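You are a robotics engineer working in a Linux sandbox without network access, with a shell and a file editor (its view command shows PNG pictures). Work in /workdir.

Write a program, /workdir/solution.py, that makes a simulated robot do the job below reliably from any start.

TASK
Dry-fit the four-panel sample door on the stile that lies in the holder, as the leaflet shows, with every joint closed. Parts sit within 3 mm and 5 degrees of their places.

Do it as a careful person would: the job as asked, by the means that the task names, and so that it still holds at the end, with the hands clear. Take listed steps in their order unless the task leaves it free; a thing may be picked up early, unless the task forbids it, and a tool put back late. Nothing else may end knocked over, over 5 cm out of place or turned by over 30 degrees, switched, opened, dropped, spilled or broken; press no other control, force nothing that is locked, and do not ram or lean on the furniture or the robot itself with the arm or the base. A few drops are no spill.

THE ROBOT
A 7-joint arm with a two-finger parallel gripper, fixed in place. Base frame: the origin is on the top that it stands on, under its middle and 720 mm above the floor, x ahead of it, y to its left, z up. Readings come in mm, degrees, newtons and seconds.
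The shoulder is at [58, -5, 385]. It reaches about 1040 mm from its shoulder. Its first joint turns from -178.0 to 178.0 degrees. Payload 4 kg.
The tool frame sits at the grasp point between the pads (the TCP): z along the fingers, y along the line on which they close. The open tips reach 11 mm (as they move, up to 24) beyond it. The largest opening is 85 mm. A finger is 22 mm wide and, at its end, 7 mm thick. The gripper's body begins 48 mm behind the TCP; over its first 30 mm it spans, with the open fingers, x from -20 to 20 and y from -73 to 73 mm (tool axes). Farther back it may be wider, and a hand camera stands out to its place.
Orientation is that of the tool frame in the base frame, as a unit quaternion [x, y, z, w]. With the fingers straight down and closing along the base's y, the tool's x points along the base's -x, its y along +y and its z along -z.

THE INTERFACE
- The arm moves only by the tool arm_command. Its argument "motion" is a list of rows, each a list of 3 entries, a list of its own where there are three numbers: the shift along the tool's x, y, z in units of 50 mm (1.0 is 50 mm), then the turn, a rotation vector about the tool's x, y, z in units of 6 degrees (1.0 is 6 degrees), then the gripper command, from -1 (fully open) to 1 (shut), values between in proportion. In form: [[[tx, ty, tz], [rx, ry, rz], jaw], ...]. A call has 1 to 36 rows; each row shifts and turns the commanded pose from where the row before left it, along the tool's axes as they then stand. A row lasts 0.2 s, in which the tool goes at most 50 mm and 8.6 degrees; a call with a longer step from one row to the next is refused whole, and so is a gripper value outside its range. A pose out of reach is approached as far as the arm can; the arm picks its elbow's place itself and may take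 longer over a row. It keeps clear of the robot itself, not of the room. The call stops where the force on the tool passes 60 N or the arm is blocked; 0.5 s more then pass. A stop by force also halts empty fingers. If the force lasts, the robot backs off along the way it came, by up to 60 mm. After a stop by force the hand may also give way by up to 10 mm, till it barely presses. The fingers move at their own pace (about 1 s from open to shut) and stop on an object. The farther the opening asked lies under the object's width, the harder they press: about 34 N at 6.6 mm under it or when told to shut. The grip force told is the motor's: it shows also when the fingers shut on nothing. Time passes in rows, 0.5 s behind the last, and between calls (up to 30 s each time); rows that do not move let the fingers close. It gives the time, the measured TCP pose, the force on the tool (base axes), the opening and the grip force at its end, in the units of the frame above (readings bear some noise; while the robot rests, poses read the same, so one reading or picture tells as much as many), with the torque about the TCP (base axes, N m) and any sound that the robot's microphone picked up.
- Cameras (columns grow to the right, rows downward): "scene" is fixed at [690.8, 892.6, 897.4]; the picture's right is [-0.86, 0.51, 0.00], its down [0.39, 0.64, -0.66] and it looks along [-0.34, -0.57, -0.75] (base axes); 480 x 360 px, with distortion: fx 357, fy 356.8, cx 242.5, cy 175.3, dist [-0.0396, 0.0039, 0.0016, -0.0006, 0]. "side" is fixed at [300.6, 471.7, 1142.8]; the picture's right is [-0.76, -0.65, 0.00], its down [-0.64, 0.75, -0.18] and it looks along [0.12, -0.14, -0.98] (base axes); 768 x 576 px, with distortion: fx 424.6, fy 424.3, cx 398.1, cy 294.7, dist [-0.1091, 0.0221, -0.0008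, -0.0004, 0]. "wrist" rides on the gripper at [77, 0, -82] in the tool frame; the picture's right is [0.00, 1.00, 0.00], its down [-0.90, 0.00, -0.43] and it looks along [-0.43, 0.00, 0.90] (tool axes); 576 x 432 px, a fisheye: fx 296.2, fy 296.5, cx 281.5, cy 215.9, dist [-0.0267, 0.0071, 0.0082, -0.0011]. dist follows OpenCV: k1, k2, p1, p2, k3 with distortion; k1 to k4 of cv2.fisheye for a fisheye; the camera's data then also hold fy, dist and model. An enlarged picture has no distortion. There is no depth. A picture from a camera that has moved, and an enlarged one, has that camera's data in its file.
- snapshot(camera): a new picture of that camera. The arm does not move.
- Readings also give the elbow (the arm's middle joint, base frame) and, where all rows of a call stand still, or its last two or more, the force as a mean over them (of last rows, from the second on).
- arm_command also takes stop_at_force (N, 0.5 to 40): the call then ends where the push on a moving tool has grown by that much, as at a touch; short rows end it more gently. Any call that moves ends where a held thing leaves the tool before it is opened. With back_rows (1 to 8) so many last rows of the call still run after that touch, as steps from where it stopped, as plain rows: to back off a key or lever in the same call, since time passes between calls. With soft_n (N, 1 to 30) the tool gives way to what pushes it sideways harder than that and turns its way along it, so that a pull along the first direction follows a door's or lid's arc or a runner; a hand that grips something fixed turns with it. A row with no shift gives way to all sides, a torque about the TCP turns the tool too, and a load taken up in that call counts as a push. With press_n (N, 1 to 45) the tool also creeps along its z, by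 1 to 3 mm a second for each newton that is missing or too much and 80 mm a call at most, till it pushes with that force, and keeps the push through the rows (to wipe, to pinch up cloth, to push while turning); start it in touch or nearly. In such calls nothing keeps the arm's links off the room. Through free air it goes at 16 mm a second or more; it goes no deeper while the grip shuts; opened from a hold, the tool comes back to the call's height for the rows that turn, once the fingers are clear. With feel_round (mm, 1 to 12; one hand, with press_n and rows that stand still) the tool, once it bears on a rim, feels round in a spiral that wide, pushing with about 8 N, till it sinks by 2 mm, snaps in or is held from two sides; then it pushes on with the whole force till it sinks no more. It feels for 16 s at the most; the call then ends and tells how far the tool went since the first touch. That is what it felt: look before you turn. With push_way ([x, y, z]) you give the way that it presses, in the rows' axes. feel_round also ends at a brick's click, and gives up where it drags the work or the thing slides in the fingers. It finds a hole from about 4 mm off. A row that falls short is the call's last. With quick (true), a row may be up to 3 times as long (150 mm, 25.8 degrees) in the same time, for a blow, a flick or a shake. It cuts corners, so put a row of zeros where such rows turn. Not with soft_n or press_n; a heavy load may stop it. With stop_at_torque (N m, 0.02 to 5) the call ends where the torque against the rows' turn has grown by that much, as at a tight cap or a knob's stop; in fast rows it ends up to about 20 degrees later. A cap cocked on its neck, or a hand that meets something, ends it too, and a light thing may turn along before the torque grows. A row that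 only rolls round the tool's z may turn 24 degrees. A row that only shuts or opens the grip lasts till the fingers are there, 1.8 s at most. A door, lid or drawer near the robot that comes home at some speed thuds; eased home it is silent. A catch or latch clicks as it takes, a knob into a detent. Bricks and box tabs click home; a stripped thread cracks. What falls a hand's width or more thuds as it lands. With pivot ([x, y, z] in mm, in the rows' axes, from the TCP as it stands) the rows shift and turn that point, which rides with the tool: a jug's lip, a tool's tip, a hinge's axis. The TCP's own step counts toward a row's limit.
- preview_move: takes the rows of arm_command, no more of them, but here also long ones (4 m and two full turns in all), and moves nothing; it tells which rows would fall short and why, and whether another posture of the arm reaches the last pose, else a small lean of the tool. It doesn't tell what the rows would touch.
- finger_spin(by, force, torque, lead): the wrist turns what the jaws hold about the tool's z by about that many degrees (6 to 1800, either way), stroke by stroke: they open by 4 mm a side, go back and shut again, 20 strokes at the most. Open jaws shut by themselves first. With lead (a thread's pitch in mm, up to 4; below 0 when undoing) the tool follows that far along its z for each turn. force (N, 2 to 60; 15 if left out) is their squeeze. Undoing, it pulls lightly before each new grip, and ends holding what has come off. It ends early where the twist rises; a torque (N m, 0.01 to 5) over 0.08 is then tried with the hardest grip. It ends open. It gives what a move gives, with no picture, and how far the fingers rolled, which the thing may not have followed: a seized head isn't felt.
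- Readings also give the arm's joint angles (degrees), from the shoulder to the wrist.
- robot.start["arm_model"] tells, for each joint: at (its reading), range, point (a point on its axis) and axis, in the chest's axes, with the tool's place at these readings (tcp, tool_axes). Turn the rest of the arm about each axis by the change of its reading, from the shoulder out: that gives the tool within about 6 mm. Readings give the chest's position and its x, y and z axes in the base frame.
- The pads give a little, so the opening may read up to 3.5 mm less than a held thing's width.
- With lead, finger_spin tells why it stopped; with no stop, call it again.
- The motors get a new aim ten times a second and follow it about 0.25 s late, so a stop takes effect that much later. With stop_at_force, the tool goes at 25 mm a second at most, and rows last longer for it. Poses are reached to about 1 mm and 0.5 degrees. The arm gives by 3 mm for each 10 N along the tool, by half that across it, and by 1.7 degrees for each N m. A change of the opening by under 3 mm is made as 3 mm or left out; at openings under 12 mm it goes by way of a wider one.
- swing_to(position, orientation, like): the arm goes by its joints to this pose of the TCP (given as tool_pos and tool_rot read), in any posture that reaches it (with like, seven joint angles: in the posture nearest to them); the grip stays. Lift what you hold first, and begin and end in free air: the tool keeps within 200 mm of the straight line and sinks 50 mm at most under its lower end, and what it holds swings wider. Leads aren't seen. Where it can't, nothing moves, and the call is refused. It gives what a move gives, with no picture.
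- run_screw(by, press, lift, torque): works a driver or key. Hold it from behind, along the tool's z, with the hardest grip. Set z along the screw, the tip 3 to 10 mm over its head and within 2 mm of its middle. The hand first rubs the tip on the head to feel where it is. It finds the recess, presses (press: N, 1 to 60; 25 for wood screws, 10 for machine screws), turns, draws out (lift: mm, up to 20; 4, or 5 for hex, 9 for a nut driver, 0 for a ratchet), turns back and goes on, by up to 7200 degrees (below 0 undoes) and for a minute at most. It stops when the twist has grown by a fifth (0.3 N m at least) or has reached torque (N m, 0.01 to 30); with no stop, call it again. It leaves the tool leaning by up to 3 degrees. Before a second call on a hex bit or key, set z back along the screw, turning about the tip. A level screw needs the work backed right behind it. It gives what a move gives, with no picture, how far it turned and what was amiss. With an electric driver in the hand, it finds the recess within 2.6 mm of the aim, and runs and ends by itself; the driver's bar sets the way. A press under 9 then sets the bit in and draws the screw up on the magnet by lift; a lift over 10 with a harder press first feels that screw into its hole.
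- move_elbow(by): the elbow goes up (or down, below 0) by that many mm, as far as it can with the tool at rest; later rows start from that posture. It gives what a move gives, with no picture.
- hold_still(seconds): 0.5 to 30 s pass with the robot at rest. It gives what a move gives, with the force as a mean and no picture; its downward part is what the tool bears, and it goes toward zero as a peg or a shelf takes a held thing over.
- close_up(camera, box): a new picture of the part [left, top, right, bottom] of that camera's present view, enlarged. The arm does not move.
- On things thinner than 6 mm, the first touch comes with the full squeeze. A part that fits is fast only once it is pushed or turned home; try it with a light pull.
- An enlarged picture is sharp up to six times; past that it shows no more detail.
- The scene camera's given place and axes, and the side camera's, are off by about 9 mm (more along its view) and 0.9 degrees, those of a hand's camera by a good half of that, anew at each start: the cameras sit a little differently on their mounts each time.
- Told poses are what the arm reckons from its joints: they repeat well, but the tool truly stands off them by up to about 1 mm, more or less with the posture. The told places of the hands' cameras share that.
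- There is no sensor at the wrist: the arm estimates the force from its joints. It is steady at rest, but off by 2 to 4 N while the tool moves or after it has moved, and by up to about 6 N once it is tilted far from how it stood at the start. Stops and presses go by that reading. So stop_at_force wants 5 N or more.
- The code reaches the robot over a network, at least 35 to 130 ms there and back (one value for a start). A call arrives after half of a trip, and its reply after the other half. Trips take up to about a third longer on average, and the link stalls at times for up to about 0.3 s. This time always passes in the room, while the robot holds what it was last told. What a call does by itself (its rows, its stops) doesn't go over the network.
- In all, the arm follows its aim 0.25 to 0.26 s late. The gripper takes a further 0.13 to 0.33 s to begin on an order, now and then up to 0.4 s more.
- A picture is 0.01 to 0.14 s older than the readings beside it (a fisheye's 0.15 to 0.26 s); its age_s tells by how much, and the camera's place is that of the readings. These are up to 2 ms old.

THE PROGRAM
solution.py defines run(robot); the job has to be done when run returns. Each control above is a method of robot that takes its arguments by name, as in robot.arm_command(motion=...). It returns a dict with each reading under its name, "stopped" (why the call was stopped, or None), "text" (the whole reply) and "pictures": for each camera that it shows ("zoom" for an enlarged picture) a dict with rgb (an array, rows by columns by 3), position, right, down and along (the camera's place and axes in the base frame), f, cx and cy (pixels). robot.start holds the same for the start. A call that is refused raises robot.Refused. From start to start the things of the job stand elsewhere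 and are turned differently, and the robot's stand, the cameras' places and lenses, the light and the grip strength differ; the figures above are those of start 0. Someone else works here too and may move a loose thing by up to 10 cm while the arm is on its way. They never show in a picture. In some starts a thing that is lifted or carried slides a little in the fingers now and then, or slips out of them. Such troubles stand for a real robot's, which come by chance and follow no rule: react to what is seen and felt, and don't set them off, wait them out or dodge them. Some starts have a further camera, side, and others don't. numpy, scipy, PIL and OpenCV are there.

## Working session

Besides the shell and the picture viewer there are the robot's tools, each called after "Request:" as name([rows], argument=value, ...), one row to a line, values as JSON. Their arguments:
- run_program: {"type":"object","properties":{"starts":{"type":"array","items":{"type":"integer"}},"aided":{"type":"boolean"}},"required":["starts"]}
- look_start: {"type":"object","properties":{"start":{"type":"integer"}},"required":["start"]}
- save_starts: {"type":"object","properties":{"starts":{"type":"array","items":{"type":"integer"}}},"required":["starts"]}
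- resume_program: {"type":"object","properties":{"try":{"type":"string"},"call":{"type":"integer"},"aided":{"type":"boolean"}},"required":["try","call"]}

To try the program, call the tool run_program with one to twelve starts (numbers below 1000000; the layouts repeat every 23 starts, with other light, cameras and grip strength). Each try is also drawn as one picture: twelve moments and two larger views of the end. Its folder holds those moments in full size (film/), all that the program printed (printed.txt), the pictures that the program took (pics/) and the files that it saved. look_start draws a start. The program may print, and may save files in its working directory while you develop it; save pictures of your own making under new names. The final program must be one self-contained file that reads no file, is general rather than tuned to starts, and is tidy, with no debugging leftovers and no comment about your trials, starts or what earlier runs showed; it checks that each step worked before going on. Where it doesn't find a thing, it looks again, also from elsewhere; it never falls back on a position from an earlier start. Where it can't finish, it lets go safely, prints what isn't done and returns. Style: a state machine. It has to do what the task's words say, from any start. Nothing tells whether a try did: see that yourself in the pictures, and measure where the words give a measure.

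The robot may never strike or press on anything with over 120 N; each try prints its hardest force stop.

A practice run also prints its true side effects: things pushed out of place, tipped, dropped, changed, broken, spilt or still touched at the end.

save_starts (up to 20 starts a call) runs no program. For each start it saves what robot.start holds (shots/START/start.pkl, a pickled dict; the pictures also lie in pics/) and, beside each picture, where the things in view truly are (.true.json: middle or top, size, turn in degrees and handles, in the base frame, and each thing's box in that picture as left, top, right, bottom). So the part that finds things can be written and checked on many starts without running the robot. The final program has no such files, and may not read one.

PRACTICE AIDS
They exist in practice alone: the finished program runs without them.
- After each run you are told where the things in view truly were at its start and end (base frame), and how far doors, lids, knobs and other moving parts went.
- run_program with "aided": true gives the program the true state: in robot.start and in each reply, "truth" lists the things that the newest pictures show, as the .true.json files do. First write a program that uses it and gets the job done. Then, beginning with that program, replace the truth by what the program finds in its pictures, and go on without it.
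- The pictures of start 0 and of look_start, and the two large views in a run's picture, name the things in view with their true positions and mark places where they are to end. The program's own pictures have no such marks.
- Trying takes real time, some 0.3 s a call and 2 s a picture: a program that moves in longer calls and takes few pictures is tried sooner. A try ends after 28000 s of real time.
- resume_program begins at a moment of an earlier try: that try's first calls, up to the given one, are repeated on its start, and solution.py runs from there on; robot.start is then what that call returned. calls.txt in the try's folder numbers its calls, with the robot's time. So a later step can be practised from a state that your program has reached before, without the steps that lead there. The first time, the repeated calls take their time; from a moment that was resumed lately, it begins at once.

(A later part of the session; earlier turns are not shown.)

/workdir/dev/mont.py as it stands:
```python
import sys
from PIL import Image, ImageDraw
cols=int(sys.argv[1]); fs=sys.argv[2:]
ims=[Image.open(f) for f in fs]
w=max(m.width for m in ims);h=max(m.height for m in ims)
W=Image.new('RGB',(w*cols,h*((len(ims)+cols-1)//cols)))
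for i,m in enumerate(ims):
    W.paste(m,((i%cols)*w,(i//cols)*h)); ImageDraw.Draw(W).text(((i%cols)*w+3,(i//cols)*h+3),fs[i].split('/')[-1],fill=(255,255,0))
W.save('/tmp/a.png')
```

View /tmp/a.png

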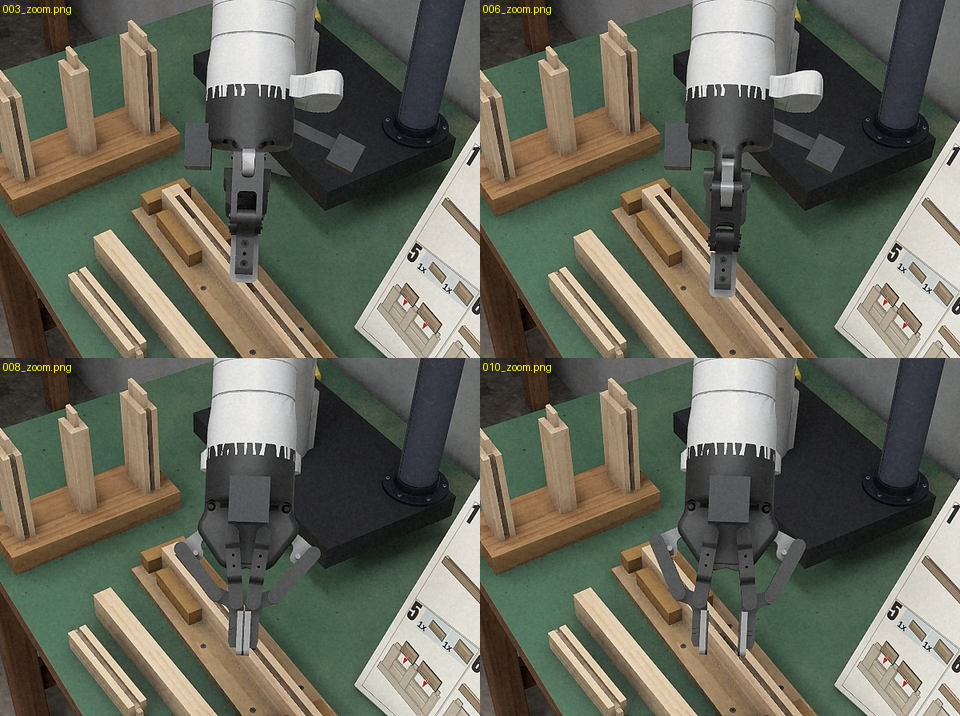

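```bash
cd /workdir; mkdir -p src; cat > src/a_geom.py <<'EOF'
import itertools

import cv2
import numpy as np
from scipy.optimize import least_squares
from scipy.spatial import cKDTree
from scipy.spatial.transform import Rotation


# ----------------------------------------------------------------------------
# Rigid poses: 4 x 4 matrices, in millimetres and degrees
# ----------------------------------------------------------------------------

def pose_of(position=(0, 0, 0), turn=(0, 0, 0)):
    """The pose with this position and rotation vector."""
    pose = np.eye(4)
    pose[:3, :3] = Rotation.from_rotvec(np.radians(turn)).as_matrix()
    pose[:3, 3] = position
    return pose


def shift(x=0.0, y=0.0, z=0.0):
    return pose_of((x, y, z))


def spin(x=0.0, y=0.0, z=0.0):
    return pose_of(turn=(x, y, z))


def twist_of(pose):
    """Position and rotation vector of a pose, as six numbers."""
    return np.r_[pose[:3, 3], np.degrees(Rotation.from_matrix(pose[:3, :3]).as_rotvec())]


def from_twist(twist):
    return pose_of(twist[:3], twist[3:])


def inverse(pose):
    return np.linalg.inv(pose)


def between(a, b):
    """The twist that takes pose a to pose b, in the axes of a."""
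    return twist_of(inverse(a) @ b)


def apply(pose, points):
    return np.asarray(points, float) @ pose[:3, :3].T + pose[:3, 3]


def yaw_of(pose):
    return np.degrees(np.arctan2(pose[1, 0], pose[0, 0]))


def wrap(angle):
    return (angle + 180.0) % 360.0 - 180.0


def norm(vectors):
    return np.linalg.norm(vectors, axis=-1)


def hand_down(yaw, lean=0.0):
    """Fingers down, camera toward yaw; a positive lean tips the hand away from its camera."""
    return spin(z=yaw) @ spin(y=-lean) @ spin(x=180)


# ----------------------------------------------------------------------------
# Shapes: unions of boxes (x0, x1, y0, y1, z0, z1). Every part has x along the
# door, y through it and z up, about its own middle.
# ----------------------------------------------------------------------------

class Shape:
    """A solid with sample points along its convex edges."""

    def __init__(self, boxes, blind=(), spacing=2.0):
        self.boxes = np.array(list(boxes) + list(blind), float).reshape(-1, 3, 2)
        self.low, self.high = self.boxes[:, :, 0].min(0), self.boxes[:, :, 1].max(0)
        points, tangents, lines = [], [], []
        for box, axis in itertools.product(self.boxes[:len(boxes)], range(3)):
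            a, b = (axis + 1) % 3, (axis + 2) % 3
            count = max(1, round((box[axis, 1] - box[axis, 0]) / spacing))
            along = np.interp((np.arange(count) + 0.5) / count, (0, 1), box[axis])
            for u, v in itertools.product(box[a], box[b]):
                edge = np.zeros((count, 3))
                edge[:, axis], edge[:, a], edge[:, b] = along, u, v
                filled = sum(self.holds(edge + 0.03 * (i * np.eye(3)[a] + j * np.eye(3)[b]))
                             for i in (-1, 1) for j in (-1, 1))
                edge = edge[filled == 1]
                points.append(edge)
                tangents.append(np.tile(np.eye(3)[axis], (len(edge), 1)))
                lines.append(np.full(len(edge), len(lines)))
        self.points, self.tangents, self.lines = map(np.concatenate, (points, tangents, lines))

    def holds(self, points, margin=0.0):
        inside = ((points[:, None] > self.boxes[:, :, 0] - margin)
                  & (points[:, None] < self.boxes[:, :, 1] + margin))
        return inside.all(2).any(1)

    def hides(self, eye, points, margin):
        """Which points this solid hides from the eye (both in its own frame)."""
        ray = eye - points
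        ray[np.abs(ray) < 1e-6] = 1e-6
        first = (self.boxes[:, :, 0] - margin - points[:, None]) / ray[:, None]
        second = (self.boxes[:, :, 1] + margin - points[:, None]) / ray[:, None]
        enters, leaves = np.minimum(first, second).max(2), np.maximum(first, second).min(2)
        return ((leaves > np.maximum(enters, 0)) & (enters < 1)).any(1)

    def corners(self):
        return np.array(list(itertools.product(*zip(self.low, self.high))))


def slab(length, width, z0, z1, x=0.0, y=0.0):
    return (x - length / 2, x + length / 2, y - width / 2, y + width / 2, z0, z1)


THICK = 26.0            # of stiles, rails and muntins
GROOVE = 8.0            # width and depth of the grooves
TENON = 24.0            # length of a rail's tenons
RAIL = 140.0            # a rail from shoulder to shoulder
STILE_TOP = 52.0        # top of the stile in the holder
RAIL_WIDTH = {"wide": 60.0, "lock": 50.0, "narrow": 40.0}
RAIL_PLACE = {"wide": -170.0, "lock": -15.0, "narrow": 180.0}
RAIL_SOCKET = {"wide": 100.0, "narrow": 0.0, "lock": -100.0}
BAY_WIDTH = {"short": 100.0, "long": 150.0}
BAY_PLACE = {"short": -90.0, "long": 85.0}
PANEL_HEIGHT = 70.5
MUNTIN_HEIGHT = 30.0


def cheeks(length, z0, z1, gap):
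    return [(-length / 2, length / 2, gap / 2, THICK / 2, z0, z1),
            (-length / 2, length / 2, -THICK / 2, -gap / 2, z0, z1)]


def stile_shape():
    gap, ends = 7.5, [-212.0]
    for name, x in RAIL_PLACE.items():
        half = RAIL_WIDTH[name] / 2 - 8.75
        ends += [x - half, x + half]
    ends.append(212.0)
    tops = (20, -6, 12, -6, 12, -6, 20)
    core = [(a, b, -gap / 2, gap / 2, -20, top) for a, b, top in zip(ends, ends[1:], tops)]
    return Shape(cheeks(424, -20, 20, gap) + core)


def rail_shape(name):
    half = RAIL_WIDTH[name] / 2
    left = -half if name == "wide" else GROOVE - half
    right = half if name == "narrow" else half - GROOVE
    core = (left, right, -GROOVE / 2, GROOVE / 2, -RAIL / 2, RAIL / 2)
    reach = RAIL / 2 + TENON - 1.2
    return Shape(cheeks(2 * half, -RAIL / 2, RAIL / 2, GROOVE)
                 + [core, slab(2 * half - 18, 7, -reach, reach)])


def muntin_shape(bay):
    body = BAY_WIDTH[bay] - 1.0
    return Shape(cheeks(body, -15, 15, GROOVE) + [slab(body, GROOVE, -7, 7)],
                 blind=[slab(BAY_WIDTH[bay] + 12, 7, -7, 7)])


def panel_shape(bay):
    length, half = BAY_WIDTH[bay] + 14, PANEL_HEIGHT / 2
    field = [slab(length - 2 * inset, thick, inset - half, half - inset)
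             for inset, thick in ((14, 10), (18, 13), (23, 16))]
    return Shape([slab(length, 7, -half, half)], blind=field)


def hand_shape(opening):
    """The gripper in the tool frame, about as it hides things and takes up room."""
    half, tip = opening / 2, finger_reach(opening)
    boxes = [slab(44, 80, -100, -48), slab(80, 92, -190, -95),
             (-50, -25, -18, 18, -120, -80), (64, 101, -18, 18, -110, -79)]
    for side in (-1, 1):
        boxes.append((-11.5, 11.5, *sorted((side * half, side * (half + 10))), tip - 40, tip))
        for k in range(4):
            inner, outer = np.interp(k, (0, 3), (half, 8)), np.interp(k, (0, 3), (half + 24, 72))
            boxes.append((-19, 19, *sorted((side * inner, side * outer)),
                          tip - 48 - 12 * k, tip - 34 - 12 * k))
    return Shape(boxes, spacing=6.0)


def finger_reach(opening):
    """How far the finger tips reach beyond the TCP."""
    return float(np.interp(opening, (0, 26, 50, 70, 85), (24, 23.5, 20.5, 16, 11)))


STILE = stile_shape()
LOOSE_STILE = Shape([slab(424, THICK, -20, 20)])
RAILS = {name: rail_shape(name) for name in RAIL_WIDTH}
MUNTINS = {bay: muntin_shape(bay) for bay in BAY_WIDTH}
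PANELS = {bay: panel_shape(bay) for bay in BAY_WIDTH}
HOLDER = Shape([slab(470, 100, 0, 12)]
               + [slab(22, 67, 12, 36, x=s * 224) for s in (-1, 1)]
               + [slab(89, 20, 12, 36, x=s * 145.5, y=t * 23.5) for s in (-1, 1) for t in (-1, 1)])
BLOCK = Shape([slab(100, 270, 0, 34)])
STAND = Shape([slab(130, 220, 0, 12)])
EOF
cat > src/b_vision.py <<'EOF'


# ----------------------------------------------------------------------------
# Vision: fitting the edges of known shapes to pictures
# ----------------------------------------------------------------------------

class View:
    """A picture with its lens, its pose and the solids that may block its sight."""

    def __init__(self, picture, correction=np.eye(4)):
        self.rgb = np.asarray(picture["rgb"], np.float32)
        axes = np.column_stack([picture["right"], picture["down"], picture["along"]])
        self.told = pose_of(picture["position"],
                            np.degrees(Rotation.from_matrix(axes).as_rotvec()))
        self.pose = self.told @ correction
        self.focal = np.array([picture["f"], picture.get("fy", picture["f"])], float)
        self.centre = np.array([picture["cx"], picture["cy"]], float)
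        self.model, self.dist = picture.get("model"), picture.get("dist")
        self.size = np.array(self.rgb.shape[1::-1])
        self.blockers = []
        self.blurred = {}

    def project(self, points):
        """Pixels of points in the base frame; far outside for those out of sight."""
        p = apply(inverse(self.pose), points)
        flat = p[..., :2] / np.maximum(p[..., 2:], 1e-3)
        r = np.maximum(norm(flat), 1e-9)[..., None]
        if self.model == "fisheye":
            angle = np.arctan(r)
            flat = flat / r * angle * np.polyval([*self.dist[::-1], 1], angle ** 2)
        elif self.model == "radial":
            k1, k2, p1, p2, k3 = self.dist
            x, y, rr = flat[..., :1], flat[..., 1:], np.minimum(r * r, 4)
            flat = flat * np.polyval([k3, k2, k1, 1], rr) + np.concatenate(
                [2 * p1 * x * y + p2 * (rr + 2 * x * x), p1 * (rr + 2 * y * y) + 2 * p2 * x * y], -1)
        return np.where(r < 2.2, flat * self.focal + self.centre, -1e4)

    def shows(self, pixels, margin=3):
        return ((pixels > margin) & (pixels < self.size - 1 - margin)).all(-1)

    def sees(self, points, blockers):
        seen = self.shows(self.project(points))
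        for shape, pose, margin in blockers + self.blockers:
            local = inverse(pose)
            seen[seen] = ~shape.hides(apply(local, self.pose[:3, 3]), apply(local, points[seen]),
                                      margin)
        return seen

    def sample(self, pixels, blur):
        if blur not in self.blurred:
            self.blurred[blur] = cv2.GaussianBlur(self.rgb, (0, 0), blur)
        grid = pixels.reshape(len(pixels), -1, 2).astype(np.float32)
        colours = cv2.remap(self.blurred[blur], grid, None, cv2.INTER_LINEAR,
                            borderMode=cv2.BORDER_REPLICATE)
        return colours.reshape(*pixels.shape[:-1], 3)


class Probe:
    """What one picture shows across each visible edge point of a shape."""

    def __init__(self, view, shape, pose, others, reach, step=1):
        points = apply(pose, shape.points)
        blockers = [(shape, pose, -0.05)] + [(s, p, 0.3) for s, p in others]
        index = np.flatnonzero(view.sees(points, blockers))
        pixels = view.project(points[index])
        along = view.project(points[index] + shape.tangents[index] @ pose[:3, :3].T) - pixels
        depth = norm(points[index] - view.pose[:3, 3])
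        facing = norm(along) * depth / view.focal[0]
        keep = (facing > 0.12) & ~self.crowded(pixels, along, depth, shape.lines[index])
        self.index, self.pixels = index[keep], pixels[keep]
        self.weight = np.minimum(facing[keep] * 1.5, 1)
        along = along[keep] / norm(along[keep])[:, None]
        self.normal = along[:, ::-1] * (1, -1)
        self.step, self.reach = step, reach
        local = shape.points[self.index]
        self.slopes = np.column_stack(
            [((view.project(apply(pose @ from_twist(0.02 * unit), local)) - self.pixels)
              * self.normal).sum(1) for unit in np.eye(6)]) / (0.02 * step)
        self.offsets = np.zeros((len(local), 2 * reach + 1))
        self.peaks = self.offsets.copy()
        if len(local):
            self.find_peaks(view, along)

    @staticmethod
    def crowded(pixels, along, depth, lines):
        """Points that lie too close beside a nearer, parallel edge to be told from it."""
        hidden = np.zeros(len(pixels), bool)
        if len(pixels) > 1:
            unit = along / np.maximum(norm(along), 1e-6)[:, None]
            radius = max(4.0, 1.5 * np.percentile(norm(along), 90))
            i, j = cKDTree(pixels).query_pairs(radius, output_type="ndarray").T
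            across = np.abs(((pixels[j] - pixels[i]) * unit[i, ::-1] * (1, -1)).sum(1))
            close = (lines[i] != lines[j]) & (across < 3) & (np.abs((unit[i] * unit[j]).sum(1)) > 0.95)
            close &= np.abs(depth[i] - depth[j]) > 3
            hidden[np.where(depth[i] > depth[j], i, j)[close]] = True
        return hidden

    def find_peaks(self, view, along):
        across = np.arange(-self.reach - 2, self.reach + 3) * self.step
        grid = (self.pixels[:, None, None] + across[:, None, None] * self.normal[:, None, None]
                + np.array([-2, -1, 0, 1, 2])[:, None] * 1.2 * along[:, None, None])
        colours = view.sample(grid, 0.7 * self.step).mean(2)
        rise = norm(colours[:, 2:] - colours[:, :-2]) / 2
        left, mid, right = rise[:, :-2], rise[:, 1:-1], rise[:, 2:]
        strength = np.maximum(mid - 1.5, 0)
        strength *= (mid >= left) & (mid > right) & view.shows(grid[:, 2:-2, 2], 1)
        self.peaks = strength / (strength + 7)
        bend = np.minimum(left - 2 * mid + right, -1e-6)
        self.offsets = (np.arange(-self.reach, self.reach + 1)
                        + np.clip(0.5 * (left - right) / bend, -0.5, 0.5))

    def match(self, twist, width):
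        """The offset and the worth of the best edge near where the twist puts each point."""
        worth = self.peaks * np.exp(-0.5 * ((self.offsets - (self.slopes @ twist)[:, None]) / width) ** 2)
        best = worth.argmax(1)[:, None]
        return (np.take_along_axis(self.offsets, best, 1)[:, 0],
                np.take_along_axis(worth, best, 1)[:, 0])


class Fit:
    """The pose of a shape that best explains its edges in some pictures.

    spread holds the expected error of the guess, as a twist about the pivot.
    support tells, for each axis, which share of the edges that fix it were found.
    """

    def __init__(self, views, shape, guess, spread, others=(), pivot=(0, 0, 0)):
        self.views, self.shape, self.others = views, shape, list(others)
        self.guess = self.pose = guess
        self.basis = np.diag(np.asarray(spread, float))
        self.basis[:3, 3:] = np.radians(np.cross(pivot, self.basis[3:, 3:])).T
        self.support, self.seen = np.zeros(6), np.zeros(6)
        self.covariance = self.basis @ self.basis.T
        self.count, self.score = 0, 0.0
        probes = self.probes(1)
        if sum(len(p.index) for p in probes) < 8:
            return
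        travel = 2.5 * np.percentile(np.abs(np.vstack([p.slopes for p in probes]) @ self.basis), 99, 0)
        while travel.max() > 3:
            step = max(1, int(np.ceil(travel.max() / 14)))
            self.search(travel, step)
            travel = np.minimum(travel, 2.5 * step)
        for widths in ((3, 2.5, 2, 1.5), (2, 1.5, 1.2, 1.0), (1.2, 1.0, 1.0)):
            self.refine(widths)

    def probes(self, reach, step=1):
        return [Probe(v, self.shape, self.pose, self.others, reach, step) for v in self.views]

    def search(self, travel, step):
        """Try a grid of poses along the three axes that move the edges most."""
        reach = 26
        probes = self.probes(reach, step)
        slopes = np.vstack([p.slopes for p in probes]) @ self.basis
        if not len(slopes):
            return
        table = np.vstack([p.peaks * p.weight[:, None] for p in probes]).astype(np.float32)
        table = np.maximum(table, 0.75 * cv2.dilate(table, np.ones((1, 3))))
        table = np.maximum(table, 0.35 * cv2.dilate(table, np.ones((1, 3))))
        table = np.pad(table, ((0, 0), (1, 1)))
        axes = np.argsort(-travel)[:3]
        unit = 1 / np.maximum(np.percentile(np.abs(slopes[:, axes]), 99, 0), 1e-6)
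        counts = np.minimum(np.ceil(travel[axes] / step), 14)
        grid = np.array(list(itertools.product(*(np.arange(-n, n + 1) for n in counts)))) * unit
        thin = slice(None, None, len(slopes) // 700 + 1)
        slopes, table = slopes[thin], table[thin]
        column = np.clip(np.rint(grid.astype(np.float32) @ slopes[:, axes].T.astype(np.float32))
                         + reach + 1, 0, 2 * reach + 2).astype(np.int16)
        off = np.linalg.solve(self.basis, between(self.guess, self.pose))[axes]
        score = table[np.arange(len(table)), column].sum(1) - 0.3 * ((grid + off) ** 2).sum(1)
        self.pose = self.pose @ from_twist(self.basis[:, axes] @ grid[score.argmax()])

    def refine(self, widths):
        probes = self.probes(7)
        slopes = np.vstack([p.slopes for p in probes])
        if not len(slopes):
            return
        share = np.concatenate([p.weight for p in probes])
        prior = inverse(self.basis @ self.basis.T)
        off, twist = between(self.guess, self.pose), np.zeros(6)
        for width in widths:
            offset, worth = map(np.concatenate, zip(*(p.match(twist, width) for p in probes)))
            weighted = slopes.T * worth * share / 1.5
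            self.covariance = inverse(weighted @ slopes + prior)
            twist = self.covariance @ (weighted @ offset - prior @ off)
        self.pose = self.pose @ from_twist(twist)
        found = worth > 0.2
        pull = (slopes / np.maximum(np.abs(slopes).max(0), 1e-9)) ** 2 * share[:, None]
        self.seen = pull.sum(0)
        self.support = found @ pull / np.maximum(self.seen, 1e-9)
        self.count, self.score = len(found), float(found @ share / share.sum())


def calibrate(sightings, stile):
    """How the hand camera sits on its mount, from (view, fit) pairs of the stile in the holder."""
    arm_error = np.diag([0.35, 0.35, 0.35, 0.05, 0.05, 0.05]) ** 2
    seen = [(view.told, inverse(view.pose) @ fit.pose,
             np.linalg.cholesky(inverse(fit.covariance + arm_error)).T) for view, fit in sightings]
    spread = np.array([4, 4, 6, 0.6, 0.6, 0.6, 30, 30, 0.4, 0.08, 0.05, 5])

    def errors(x):
        mount, pose = from_twist(x[:6]), stile @ from_twist(x[6:])
        return np.concatenate([w @ between(pose, told @ mount @ relative)
                               for told, relative, w in seen] + [x / spread])

    best = least_squares(errors, np.zeros(12), loss="soft_l1", f_scale=2.0)
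    return from_twist(best.x[:6]), stile @ from_twist(best.x[6:]), float(np.abs(best.fun).max())
EOF
cat > dev/lib.py <<'EOF'
import sys,json,glob,os,time,pickle
import numpy as np, cv2
from PIL import Image
np.set_printoptions(precision=2,suppress=True,linewidth=170)
for f in sorted(glob.glob('/workdir/src/[a-z]_*.py')): exec(compile(open(f).read(),f,'exec'),globals())
def load(path):
    path=path.replace('.png','')
    d=json.load(open(path+'.json')); d['rgb']=np.array(Image.open(path+'.png').convert('RGB')); return d
def draw(view,items,name=None,scale=1):
    im=cv2.resize(view.rgb.astype(np.uint8),None,fx=scale,fy=scale,interpolation=cv2.INTER_CUBIC)
    for k,(shape,pose) in enumerate(items):
        p=Probe(view,shape,pose,[o for j,o in enumerate(items) if j!=k],4)
        if not len(p.index): continue
        off,w=p.match(np.zeros(6),1.0)
        for uv,ww in zip(p.pixels,w):
            cv2.circle(im,tuple(np.rint((uv+.5)*scale-.5).astype(int)),1,(0,0,255) if ww>0.2 else (255,0,0),-1)
    if name: Image.fromarray(im).save(name)
    return im
def mont(ims,cols,name='/tmp/a.png'):
    h=max(m.shape[0] for m in ims);w=max(m.shape[1] for m in ims)
    W=np.zeros((h*((len(ims)+cols-1)//cols),w*cols,3),np.uint8)
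    for i,m in enumerate(ims): W[(i//cols)*h:(i//cols)*h+m.shape[0],(i%cols)*w:(i%cols)*w+m.shape[1]]=m
    Image.fromarray(W).save(name)
def lines(view,shape,pose,others=()):
    p=Probe(view,shape,pose,others,9); off,w=p.match(np.zeros(6),4.0)
    for l in np.unique(shape.lines[p.index]):
        m=(shape.lines[p.index]==l)&(w>0.25)
        if m.sum()<2: continue
        P=shape.points[p.index][m]; t=shape.tangents[p.index][m][0]; s=p.slopes[m,:3].mean(0)
        print('  pt',P.mean(0),'t',t.argmax(),'n',m.sum(),'px %.2f'%np.median(off[m]),'slope',s,'mm',np.where(np.abs(s)>0.4*np.abs(s).max(),np.median(off[m])/np.where(np.abs(s)>1e-6,s,1),np.nan),'w %.2f'%w[m].mean())
EOF
cat > dev/t1.py <<'EOF'
exec(open('/workdir/dev/lib.py').read())
R='runs/005_start0/pics/%03d_zoom'
st=shift(265,270,32)@spin(z=90)
S=[]
for i in (2,4,7,9,12,14):
    v=View(load(R%i)); t=time.time()
    f=Fit([v],STILE,st,[5,5,5,.6,.6,.6],[(HOLDER,st@shift(z=-32))])
    print(i,between(st,f.pose),np.sqrt(np.diag(f.covariance)),f.support,f.count,round(time.time()-t,2)); S.append((v,f))
m,p,e=calibrate(S,st); print(twist_of(m),twist_of(p),e)
ims=[]
for i in (2,4,7,9,12,14):
    v=View(load(R%i),m); f=Fit([v],STILE,p,[.5,.5,.5,.1,.1,.1],[(HOLDER,st@shift(z=-32))]); print(between(p,f.pose),f.support)
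    if i<8: lines(v,STILE,f.pose)
    ims.append(draw(v,[(STILE,f.pose),(HOLDER,f.pose@shift(z=-32))]))
mont(ims,3)
np.save('/tmp/m0.npy',m)
EOF
python3 dev/t1.py
```

```text
2 [ 6.68  0.36 -6.45 -0.01 -0.16  0.01] [0.13 0.23 1.31 0.59 0.46 0.04] [1. 1. 1. 1. 1. 1.] 262 0.09
4 [ 7.59  1.09 -6.15  0.01  0.14  0.02] [0.17 0.2  0.49 0.59 0.42 0.02] [1. 1. 1. 1. 1. 1.] 344 0.09
7 [ 6.91  0.84 -5.34  0.01  0.3  -0.  ] [0.14 0.22 1.22 0.58 0.43 0.03] [1. 1. 1. 1. 1. 1.] 287 0.07
9 [-0.89 -7.51 -6.18  0.08 -0.01 -0.1 ] [0.32 0.21 0.97 0.54 0.29 0.04] [1. 1. 1. 1. 1. 1.] 267 0.07
12 [-0.58 -7.13 -7.12  0.02  0.16 -0.12] [0.33 0.2  0.42 0.59 0.32 0.02] [1. 1. 1. 1. 1. 1.] 412 0.11
14 [-1.55 -6.5  -6.74  0.05  0.2  -0.15] [0.31 0.19 0.9  0.5  0.35 0.03] [1. 1. 1. 1. 1. 1.] 370 0.09
[-7.16  1.62 -6.62 -0.01  0.24 -0.08] [265.92 270.92  31.98  -0.01  -0.    90.08] 1.7894827119395698
[-0.36 -0.18 -0.09  0.   -0.02  0.01] [1. 1. 1. 1. 1. 1.]
  pt [-137.      3.75   20.  ] t 0 n 55 px -0.14 slope [-0.    3.38  0.05] mm [  nan -0.04   nan] w 0.90
  pt [-147.   13.   20.] t 0 n 65 px 0.00 slope [-0.    3.38  0.19] mm [nan  0. nan] w 0.94
  pt [-212.      8.38   20.  ] t 1 n 5 px -0.11 slope [-3.39  0.    0.64] mm [0.03  nan  nan] w 0.93
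  pt [-147.  -13.   20.] t 0 n 65 px 0.01 slope [-0.    3.38 -0.19] mm [nan  0. nan] w 0.91
  pt [-137.     -3.75   20.  ] t 0 n 55 px 0.14 slope [-0.    3.38 -0.05] mm [ nan 0.04  nan] w 0.93
  pt [-212.     -8.37   20.  ] t 1 n 5 px -0.11 slope [-3.39  0.    0.64] mm [0.03  nan  nan] w 0.91
  pt [-212.    0.   20.] t 1 n 4 px -0.07 slope [-3.39  0.    0.64] mm [0.02  nan  nan] w 0.93
  pt [-191.25    0.     20.  ] t 1 n 4 px 0.53 slope [-3.39  0.    0.35] mm [-0.16   nan   nan] w 0.90
  pt [-148.75    0.     12.  ] t 1 n 4 px 0.09 slope [-3.27  0.   -0.25] mm [-0.03   nan   nan] w 0.88
[ 0.55  0.26  0.17 -0.    0.    0.02] [1. 1. 1. 1. 1. 1.]
  pt [ 2.    3.75 20.  ] t 0 n 84 px -0.15 slope [-0.    3.38  0.07] mm [  nan -0.04   nan] w 0.89
  pt [ 2. 13. 20.] t 0 n 84 px 0.08 slope [-0.    3.38  0.2 ] mm [ nan 0.02  nan] w 0.94
  pt [  2. -13.  20.] t 0 n 84 px -0.05 slope [-0.    3.38 -0.17] mm [  nan -0.01   nan] w 0.88
  pt [ 2.   -3.75 20.  ] t 0 n 84 px 0.11 slope [-0.    3.38 -0.04] mm [ nan 0.03  nan] w 0.93
  pt [-31.25   0.    12.  ] t 1 n 4 px 0.19 slope [-3.27 -0.    0.46] mm [-0.06   nan   nan] w 0.85
  pt [ 1.25  0.   12.  ] t 1 n 4 px -0.58 slope [-3.27  0.    0.02] mm [0.18  nan  nan] w 0.85
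[-0.01 -0.12  0.19  0.   -0.02 -0.  ] [1. 1. 1. 1. 1. 1.]
  pt [131.     3.75  20.  ] t 0 n 61 px -0.12 slope [0.   3.39 0.07] mm [  nan -0.04   nan] w 0.90
  pt [141.  13.  20.] t 0 n 71 px 0.08 slope [0.   3.39 0.21] mm [ nan 0.02  nan] w 0.94
  pt [212.     8.38  20.  ] t 1 n 5 px 0.09 slope [-3.38 -0.   -0.84] mm [-0.03   nan   nan] w 0.88
  pt [141. -13.  20.] t 0 n 71 px -0.04 slope [ 0.    3.39 -0.17] mm [  nan -0.01   nan] w 0.91
  pt [131.    -3.75  20.  ] t 0 n 61 px 0.05 slope [ 0.    3.39 -0.03] mm [ nan 0.01  nan] w 0.93
  pt [212.    -8.37  20.  ] t 1 n 5 px 0.07 slope [-3.38  0.   -0.84] mm [-0.02   nan   nan] w 0.89
  pt [168.75   0.    12.  ] t 1 n 4 px 0.29 slope [-3.28 -0.   -0.21] mm [-0.09   nan   nan] w 0.82
  pt [191.25   0.    20.  ] t 1 n 4 px -0.56 slope [-3.38  0.   -0.54] mm [0.17  nan  nan] w 0.92
  pt [212.   0.  20.] t 1 n 4 px 0.06 slope [-3.38  0.   -0.84] mm [-0.02   nan   nan] w 0.89
[-0.08  0.07  0.16 -0.    0.03  0.  ] [1. 1. 1. 1. 1. 1.]
[ 0.35 -0.06 -0.41  0.    0.01 -0.01] [1. 1. 1. 1. 1. 1.]
[-0.39  0.05 -0.26 -0.    0.02 -0.03] [1. 1. 1. 1. 1. 1.]
```

```bash
cd /workdir; cat > dev/t2.py <<'EOF'
exec(open('/workdir/dev/lib.py').read())
R='runs/005_start0/pics/%03d_zoom'
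m=np.load('/tmp/m0.npy'); ims=[]
for i,sh,g in ((18,RAILS['wide'],shift(223,-103,104)@spin(z=92)),(20,RAILS['wide'],shift(223,-103,104)@spin(z=92)),(23,RAILS['narrow'],shift(323,-99,104)@spin(z=92)),(33,RAILS['lock'],shift(423,-96,104)@spin(z=92)),
   (35,MUNTINS['short'],shift(433,411,15)@spin(z=85)),(38,MUNTINS['short'],shift(433,411,15)@spin(z=85)),(41,PANELS['short'],shift(395,632,47.25)@spin(z=101))):
    v=View(load(R%i),m); f=Fit([v],sh,g,[2,2,.3,.3,.3,1]); print(i,between(g,f.pose),f.support)
    if i in (18,33,35,38,41): lines(v,sh,f.pose)
    ims.append(draw(v,[(sh,f.pose)]))
mont(ims[-3:],3)
im=Image.open(R%41+'.png').crop((110,230,290,330)).resize((1080,600),Image.BICUBIC); im.save('/tmp/b.png')
EOF
python3 dev/t2.py
```

```text
18 [ 0.62 -0.77 -0.71 -0.1  -0.03  0.03] [1.   0.95 0.99 0.96 1.   0.91]
  pt [26.  4. 70.] t 0 n 4 px -1.23 slope [-0.    6.45 -0.06] mm [  nan -0.19   nan] w 0.79
  pt [ 0. 13. 70.] t 0 n 30 px -0.43 slope [0.   6.45 0.16] mm [  nan -0.07   nan] w 0.88
  pt [-30.    8.5  70. ] t 1 n 4 px -0.25 slope [-6.45  0.    0.71] mm [0.04  nan  nan] w 0.90
  pt [30.   8.5 70. ] t 1 n 4 px 1.26 slope [-6.45  0.   -0.78] mm [-0.2  nan  nan] w 0.81
  pt [  0. -13.  70.] t 0 n 30 px 0.39 slope [ 0.    6.45 -0.48] mm [ nan 0.06  nan] w 0.85
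  pt [27. -4. 70.] t 0 n 3 px 0.73 slope [ 0.    6.45 -0.26] mm [ nan 0.11  nan] w 0.89
  pt [-30.   -8.5  70. ] t 1 n 4 px -0.76 slope [-6.45  0.    0.71] mm [0.12  nan  nan] w 0.85
  pt [30.  -8.5 70. ] t 1 n 4 px 1.64 slope [-6.45 -0.   -0.78] mm [-0.25   nan   nan] w 0.76
  pt [30. -4. 61.] t 2 n 9 px -1.63 slope [ 1.96  5.92 -0.  ] mm [  nan -0.27   nan] w 0.77
  pt [-30.   0.  70.] t 1 n 4 px -0.38 slope [-6.45  0.    0.71] mm [0.06  nan  nan] w 0.88
  pt [-1.  -3.5 92.8] t 0 n 20 px -0.58 slope [-0.    7.07 -0.29] mm [  nan -0.08   nan] w 0.58
  pt [ 0.   3.5 92.8] t 0 n 21 px 0.74 slope [ 0.    7.07 -0.09] mm [nan 0.1 nan] w 0.82
  pt [-21.    0.   92.8] t 1 n 4 px -0.54 slope [-7.07  0.    0.58] mm [0.08  nan  nan] w 0.60
  pt [21.   0.  92.8] t 1 n 4 px 0.38 slope [-7.07  0.   -0.67] mm [-0.05   nan   nan] w 0.87
20 [-0.22 -1.24 -0.9  -0.14  0.33 -0.17] [0.8  0.99 0.75 0.98 0.7  1.  ]
23 [ 0.26 -1.46 -0.5  -0.03  0.01 -0.08] [0.85 0.98 0.94 0.97 0.83 0.96]
33 [ 0.39  0.89 -1.01  0.79 -0.29 -0.2 ] [0.98 0.83 0.78 0.81 0.96 0.97]
  pt [ 0.  4. 70.] t 0 n 8 px -0.80 slope [0.   3.05 3.68] mm [  nan -0.26 -0.22] w 0.83
  pt [ 0. 13. 70.] t 0 n 8 px -0.14 slope [0.   2.9  3.65] mm [  nan -0.05 -0.04] w 0.88
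  pt [-25.    8.5  70. ] t 1 n 4 px 0.18 slope [-4.66  0.    0.92] mm [-0.04   nan   nan] w 0.93
  pt [25.   8.5 70. ] t 1 n 4 px 0.37 slope [-4.71  0.   -0.45] mm [-0.08   nan   nan] w 0.86
  pt [-25.   4.  67.] t 2 n 3 px 0.25 slope [-4.71 -0.77 -0.  ] mm [-0.05   nan   nan] w 0.85
  pt [25.  4. 66.] t 2 n 4 px -0.23 slope [-4.73  0.38 -0.  ] mm [0.05  nan  nan] w 0.63
  pt [  0. -13.  70.] t 0 n 25 px 0.12 slope [0.   3.37 3.73] mm [ nan 0.04 0.03] w 0.82
  pt [ 0. -4. 70.] t 0 n 8 px 1.24 slope [0.  3.2 3.7] mm [ nan 0.39 0.34] w 0.87
  pt [-25.   -8.5  70. ] t 1 n 4 px 0.19 slope [-4.89  0.    0.96] mm [-0.04   nan   nan] w 0.93
  pt [25.  -8.5 70. ] t 1 n 4 px 0.19 slope [-4.95  0.   -0.48] mm [-0.04   nan   nan] w 0.87
  pt [-25. -13.  29.] t 2 n 41 px -0.44 slope [-4.52 -0.81  0.  ] mm [0.1 nan nan] w 0.77
  pt [ 25. -13.  29.] t 2 n 41 px 0.27 slope [-4.56  0.4   0.  ] mm [-0.06   nan   nan] w 0.77
  pt [17.  0. 70.] t 1 n 4 px -0.03 slope [-4.84  0.   -0.24] mm [0.01  nan  nan] w 0.88
  pt [ 0.  -3.5 92.8] t 0 n 16 px -1.24 slope [0.   3.1  4.16] mm [ nan -0.4 -0.3] w 0.76
  pt [ 0.   3.5 92.8] t 0 n 16 px 3.31 slope [0.   2.97 4.13] mm [ nan 1.12 0.8 ] w 0.59
  pt [-16.    0.   92.8] t 1 n 4 px -0.06 slope [-5.07  0.    0.85] mm [0.01  nan  nan] w 0.86
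  pt [16.   0.  92.8] t 1 n 4 px -0.80 slope [-5.12  0.   -0.26] mm [0.16  nan  nan] w 0.74
  pt [-16.    -3.5   82.22] t 2 n 10 px 0.33 slope [-5.01 -0.62  0.  ] mm [-0.07   nan   nan] w 0.79
  pt [16.   -3.5  81.82] t 2 n 11 px -0.01 slope [-5.04  0.19  0.  ] mm [ 0. nan nan] w 0.67
35 [ 0.41 -0.94 -0.46  0.02 -0.03  0.23] [0.5  0.99 0.58 0.99 0.88 0.98]
  pt [ 0.  4. 15.] t 0 n 50 px -0.74 slope [-0.    4.05  0.02] mm [  nan -0.18   nan] w 0.85
  pt [ 0. 13. 15.] t 0 n 50 px -0.23 slope [-0.    4.05  0.17] mm [  nan -0.06   nan] w 0.93
  pt [-49.5   8.5  15. ] t 1 n 4 px -4.35 slope [-4.04  0.    0.97] mm [1.08  nan  nan] w 0.51
  pt [49.5  8.5 15. ] t 1 n 4 px -0.03 slope [-4.06  0.   -0.73] mm [0.01  nan  nan] w 0.91
  pt [  0. -13.  15.] t 0 n 50 px 0.20 slope [ 0.    4.04 -0.28] mm [ nan 0.05  nan] w 0.90
  pt [ 0. -4. 15.] t 0 n 50 px 0.78 slope [-0.    4.05 -0.12] mm [ nan 0.19  nan] w 0.90
  pt [-49.5  -8.5  15. ] t 1 n 4 px -4.41 slope [-4.04  0.    0.97] mm [1.09  nan  nan] w 0.49
  pt [49.5 -8.5 15. ] t 1 n 4 px 0.01 slope [-4.05  0.   -0.73] mm [-0. nan nan] w 0.90
38 [-0.39 -1.26 -0.33  0.32 -0.08  0.14] [0.6  0.93 0.96 0.97 0.92 0.89]
  pt [ 0.  4. 15.] t 0 n 50 px -1.08 slope [0.   2.56 3.23] mm [  nan -0.42 -0.34] w 0.84
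  pt [ 0. 13. 15.] t 0 n 50 px 0.06 slope [0.   2.42 3.2 ] mm [ nan 0.03 0.02] w 0.91
  pt [-49.5   8.5  15. ] t 1 n 4 px -5.36 slope [-3.67  0.    1.86] mm [ 1.46   nan -2.88] w 0.37
  pt [49.5  8.5 15. ] t 1 n 4 px -0.18 slope [-4.12  0.   -0.75] mm [0.04  nan  nan] w 0.90
  pt [-49.5   4.   12. ] t 2 n 3 px -5.96 slope [-3.83 -1.54  0.  ] mm [1.56 3.87  nan] w 0.27
  pt [49.5  4.  12. ] t 2 n 3 px -0.24 slope [-4.17  0.6   0.  ] mm [0.06  nan  nan] w 0.82
  pt [  0. -13. -15.] t 0 n 50 px 3.11 slope [0.   2.93 2.77] mm [ nan 1.06 1.12] w 0.59
  pt [  0. -13.  15.] t 0 n 50 px -0.29 slope [0.   2.87 3.28] mm [  nan -0.1  -0.09] w 0.83
  pt [ 0. -4. 15.] t 0 n 50 px 1.05 slope [0.   2.7  3.26] mm [ nan 0.39 0.32] w 0.87
  pt [-49.5  -8.5  15. ] t 1 n 4 px 2.47 slope [-3.88  0.    1.97] mm [-0.64   nan  1.26] w 0.65
  pt [49.5 -8.5 15. ] t 1 n 4 px 0.07 slope [-4.37  0.   -0.79] mm [-0.02   nan   nan] w 0.59
  pt [-49.5  -13.     0.73] t 2 n 11 px 2.68 slope [-3.89 -1.73  0.  ] mm [-0.69 -1.55   nan] w 0.36
  pt [ 49.5 -13.    0. ] t 2 n 15 px 0.02 slope [-4.27  0.68  0.  ] mm [-0.01   nan   nan] w 0.82
41 [ 0.16  5.72 -0.04 -0.08 -0.01  0.54] [0.   0.61 0.03 0.61 0.01 0.65]
  pt [ 0.   -3.5  35.25] t 0 n 57 px 0.15 slope [-0.    3.02  0.01] mm [ nan 0.05  nan] w 0.84
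  pt [ 3.    3.5  35.25] t 0 n 52 px -2.07 slope [-0.    3.02  0.1 ] mm [  nan -0.69   nan] w 0.58
```

View /tmp/a.png

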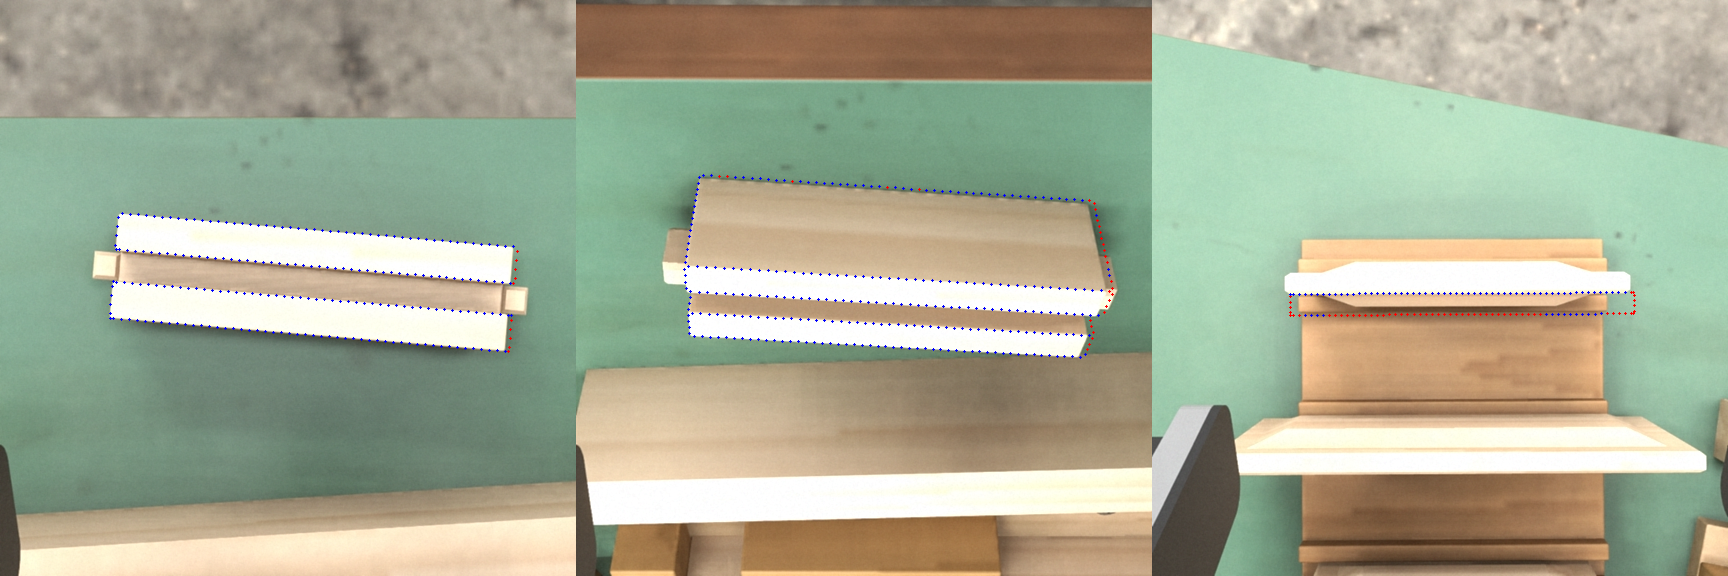

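```bash
cd /workdir; cat > solution.py <<'EOF'
import numpy as np
from scipy.spatial.transform import Rotation as Rot
CAMP=np.array([77,0,-82.]); A=np.radians(25.5)
CAMR=np.column_stack([[0,1,0],[-np.cos(A),0,-np.sin(A)],[-np.sin(A),0,np.cos(A)]])
def down(yaw):
    c,s=np.cos(np.radians(yaw)),np.sin(np.radians(yaw))
    x=np.array([c,s,0]);z=np.array([0,0,-1.]);y=np.cross(z,x)
    return np.column_stack([x,y,z])
def go(robot,p,R):
    try: r=robot.swing_to(position=list(map(float,p)),orientation=list(map(float,Rot.from_matrix(R).as_quat())))
    except robot.Refused as e:
        print('REFUSED',e); return None
    return r
def view(robot,target,yaw,pitch,dist):
    R=down(yaw)@Rot.from_euler('y',-(pitch-25.5),degrees=True).as_matrix()
    C=R@CAMR
    cam=np.array(target,float)-C[:,2]*dist
    p=cam-R@CAMP
    return go(robot,p,R)
def z(robot,w,cx=281,cy=216):
    r=robot.close_up(camera='wrist',box=[cx-w/2,cy-w/2,cx+w/2,cy+w/2])
def run(robot):
    go(robot,[350,400,300],down(90))
    e=np.array([277,609,83])-57*np.array([np.cos(np.radians(101)),np.sin(np.radians(101)),0])
    view(robot,e,101,0,150) and z(robot,100)
    view(robot,e,101,-20,150) and z(robot,100)
    view(robot,e+[0,0,-15],11,30,170) and z(robot,130)
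    view(robot,[277,609,83],101,5,200) and z(robot,230)
    go(robot,[350,400,300],down(90))
    view(robot,[428,355,20],-95,45,150) and z(robot,100)
    view(robot,[428,355,20],-5,30,150) and z(robot,100)
EOF
```

```text
(no output)
```

Request:
run_program(starts=[0], aided=true)

```text
start 0: the program ran to its end; ended at 32 s after 14 calls; force stops 0; side effects: none; picture: runs/007_start0/film.png
truly, at the start (base frame, mm): door stile middle [368.0, 292.0, 20.0], turned 93.0 degrees; wide door rail middle [223.0, -103.0, 104.0], turned 92.0 degrees; lock rail middle [423.0, -96.0, 104.0], turned 92.0 degrees; narrow door rail middle [323.0, -99.0, 104.0], turned 92.0 degrees; short raised panel middle [395.0, 632.0, 47.0], turned 101.0 degrees; short raised panel middle [277.0, 609.0, 47.0], turned 101.0 degrees; short muntin middle [433.0, 411.0, 15.0], turned 85.0 degrees; long raised panel middle [336.0, 621.0, 47.0], turned 101.0 degrees; long raised panel middle [218.0, 597.0, 47.0], turned 101.0 degrees; long muntin middle [428.0, 190.0, 15.0], turned 95.0 degrees; door stile middle [265.0, 270.0, 32.0], turned 90.0 degrees; rail block middle [323.0, -99.0, 17.0], turned 92.0 degrees
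truly, at the end (base frame, mm): door stile middle [368.0, 292.0, 20.0], turned 93.0 degrees; wide door rail middle [223.0, -103.0, 104.0], turned 92.0 degrees; lock rail middle [423.0, -96.0, 104.0], turned 92.0 degrees; narrow door rail middle [323.0, -99.0, 104.0], turned 92.0 degrees; short raised panel middle [395.0, 632.0, 47.0], turned 101.0 degrees; short raised panel middle [277.0, 609.0, 47.0], turned 101.0 degrees; short muntin middle [433.0, 411.0, 15.0], turned 85.0 degrees; long raised panel middle [336.0, 621.0, 47.0], turned 101.0 degrees; long raised panel middle [218.0, 597.0, 47.0], turned 101.0 degrees; long muntin middle [428.0, 190.0, 15.0], turned 95.0 degrees; door stile middle [265.0, 270.0, 32.0], turned 90.0 degrees; panel stand middle [306.0, 615.0, 10.0], turned 101.0 degrees; leaflet middle [45.0, 552.0, 133.0], turned 97.0 degrees
```

```bash
cd /workdir; d=$(ls -d runs/*|tail -1); ls $d/pics/*zoom.png; python3 dev/mont.py 3 $(ls $d/pics/*zoom.png); cp /tmp/a.png /tmp/b.png
```

```text
runs/007_start0/pics/004_zoom.png
runs/007_start0/pics/007_zoom.png
runs/007_start0/pics/010_zoom.png
runs/007_start0/pics/012_zoom.png
runs/007_start0/pics/017_zoom.png
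runs/007_start0/pics/019_zoom.png
```

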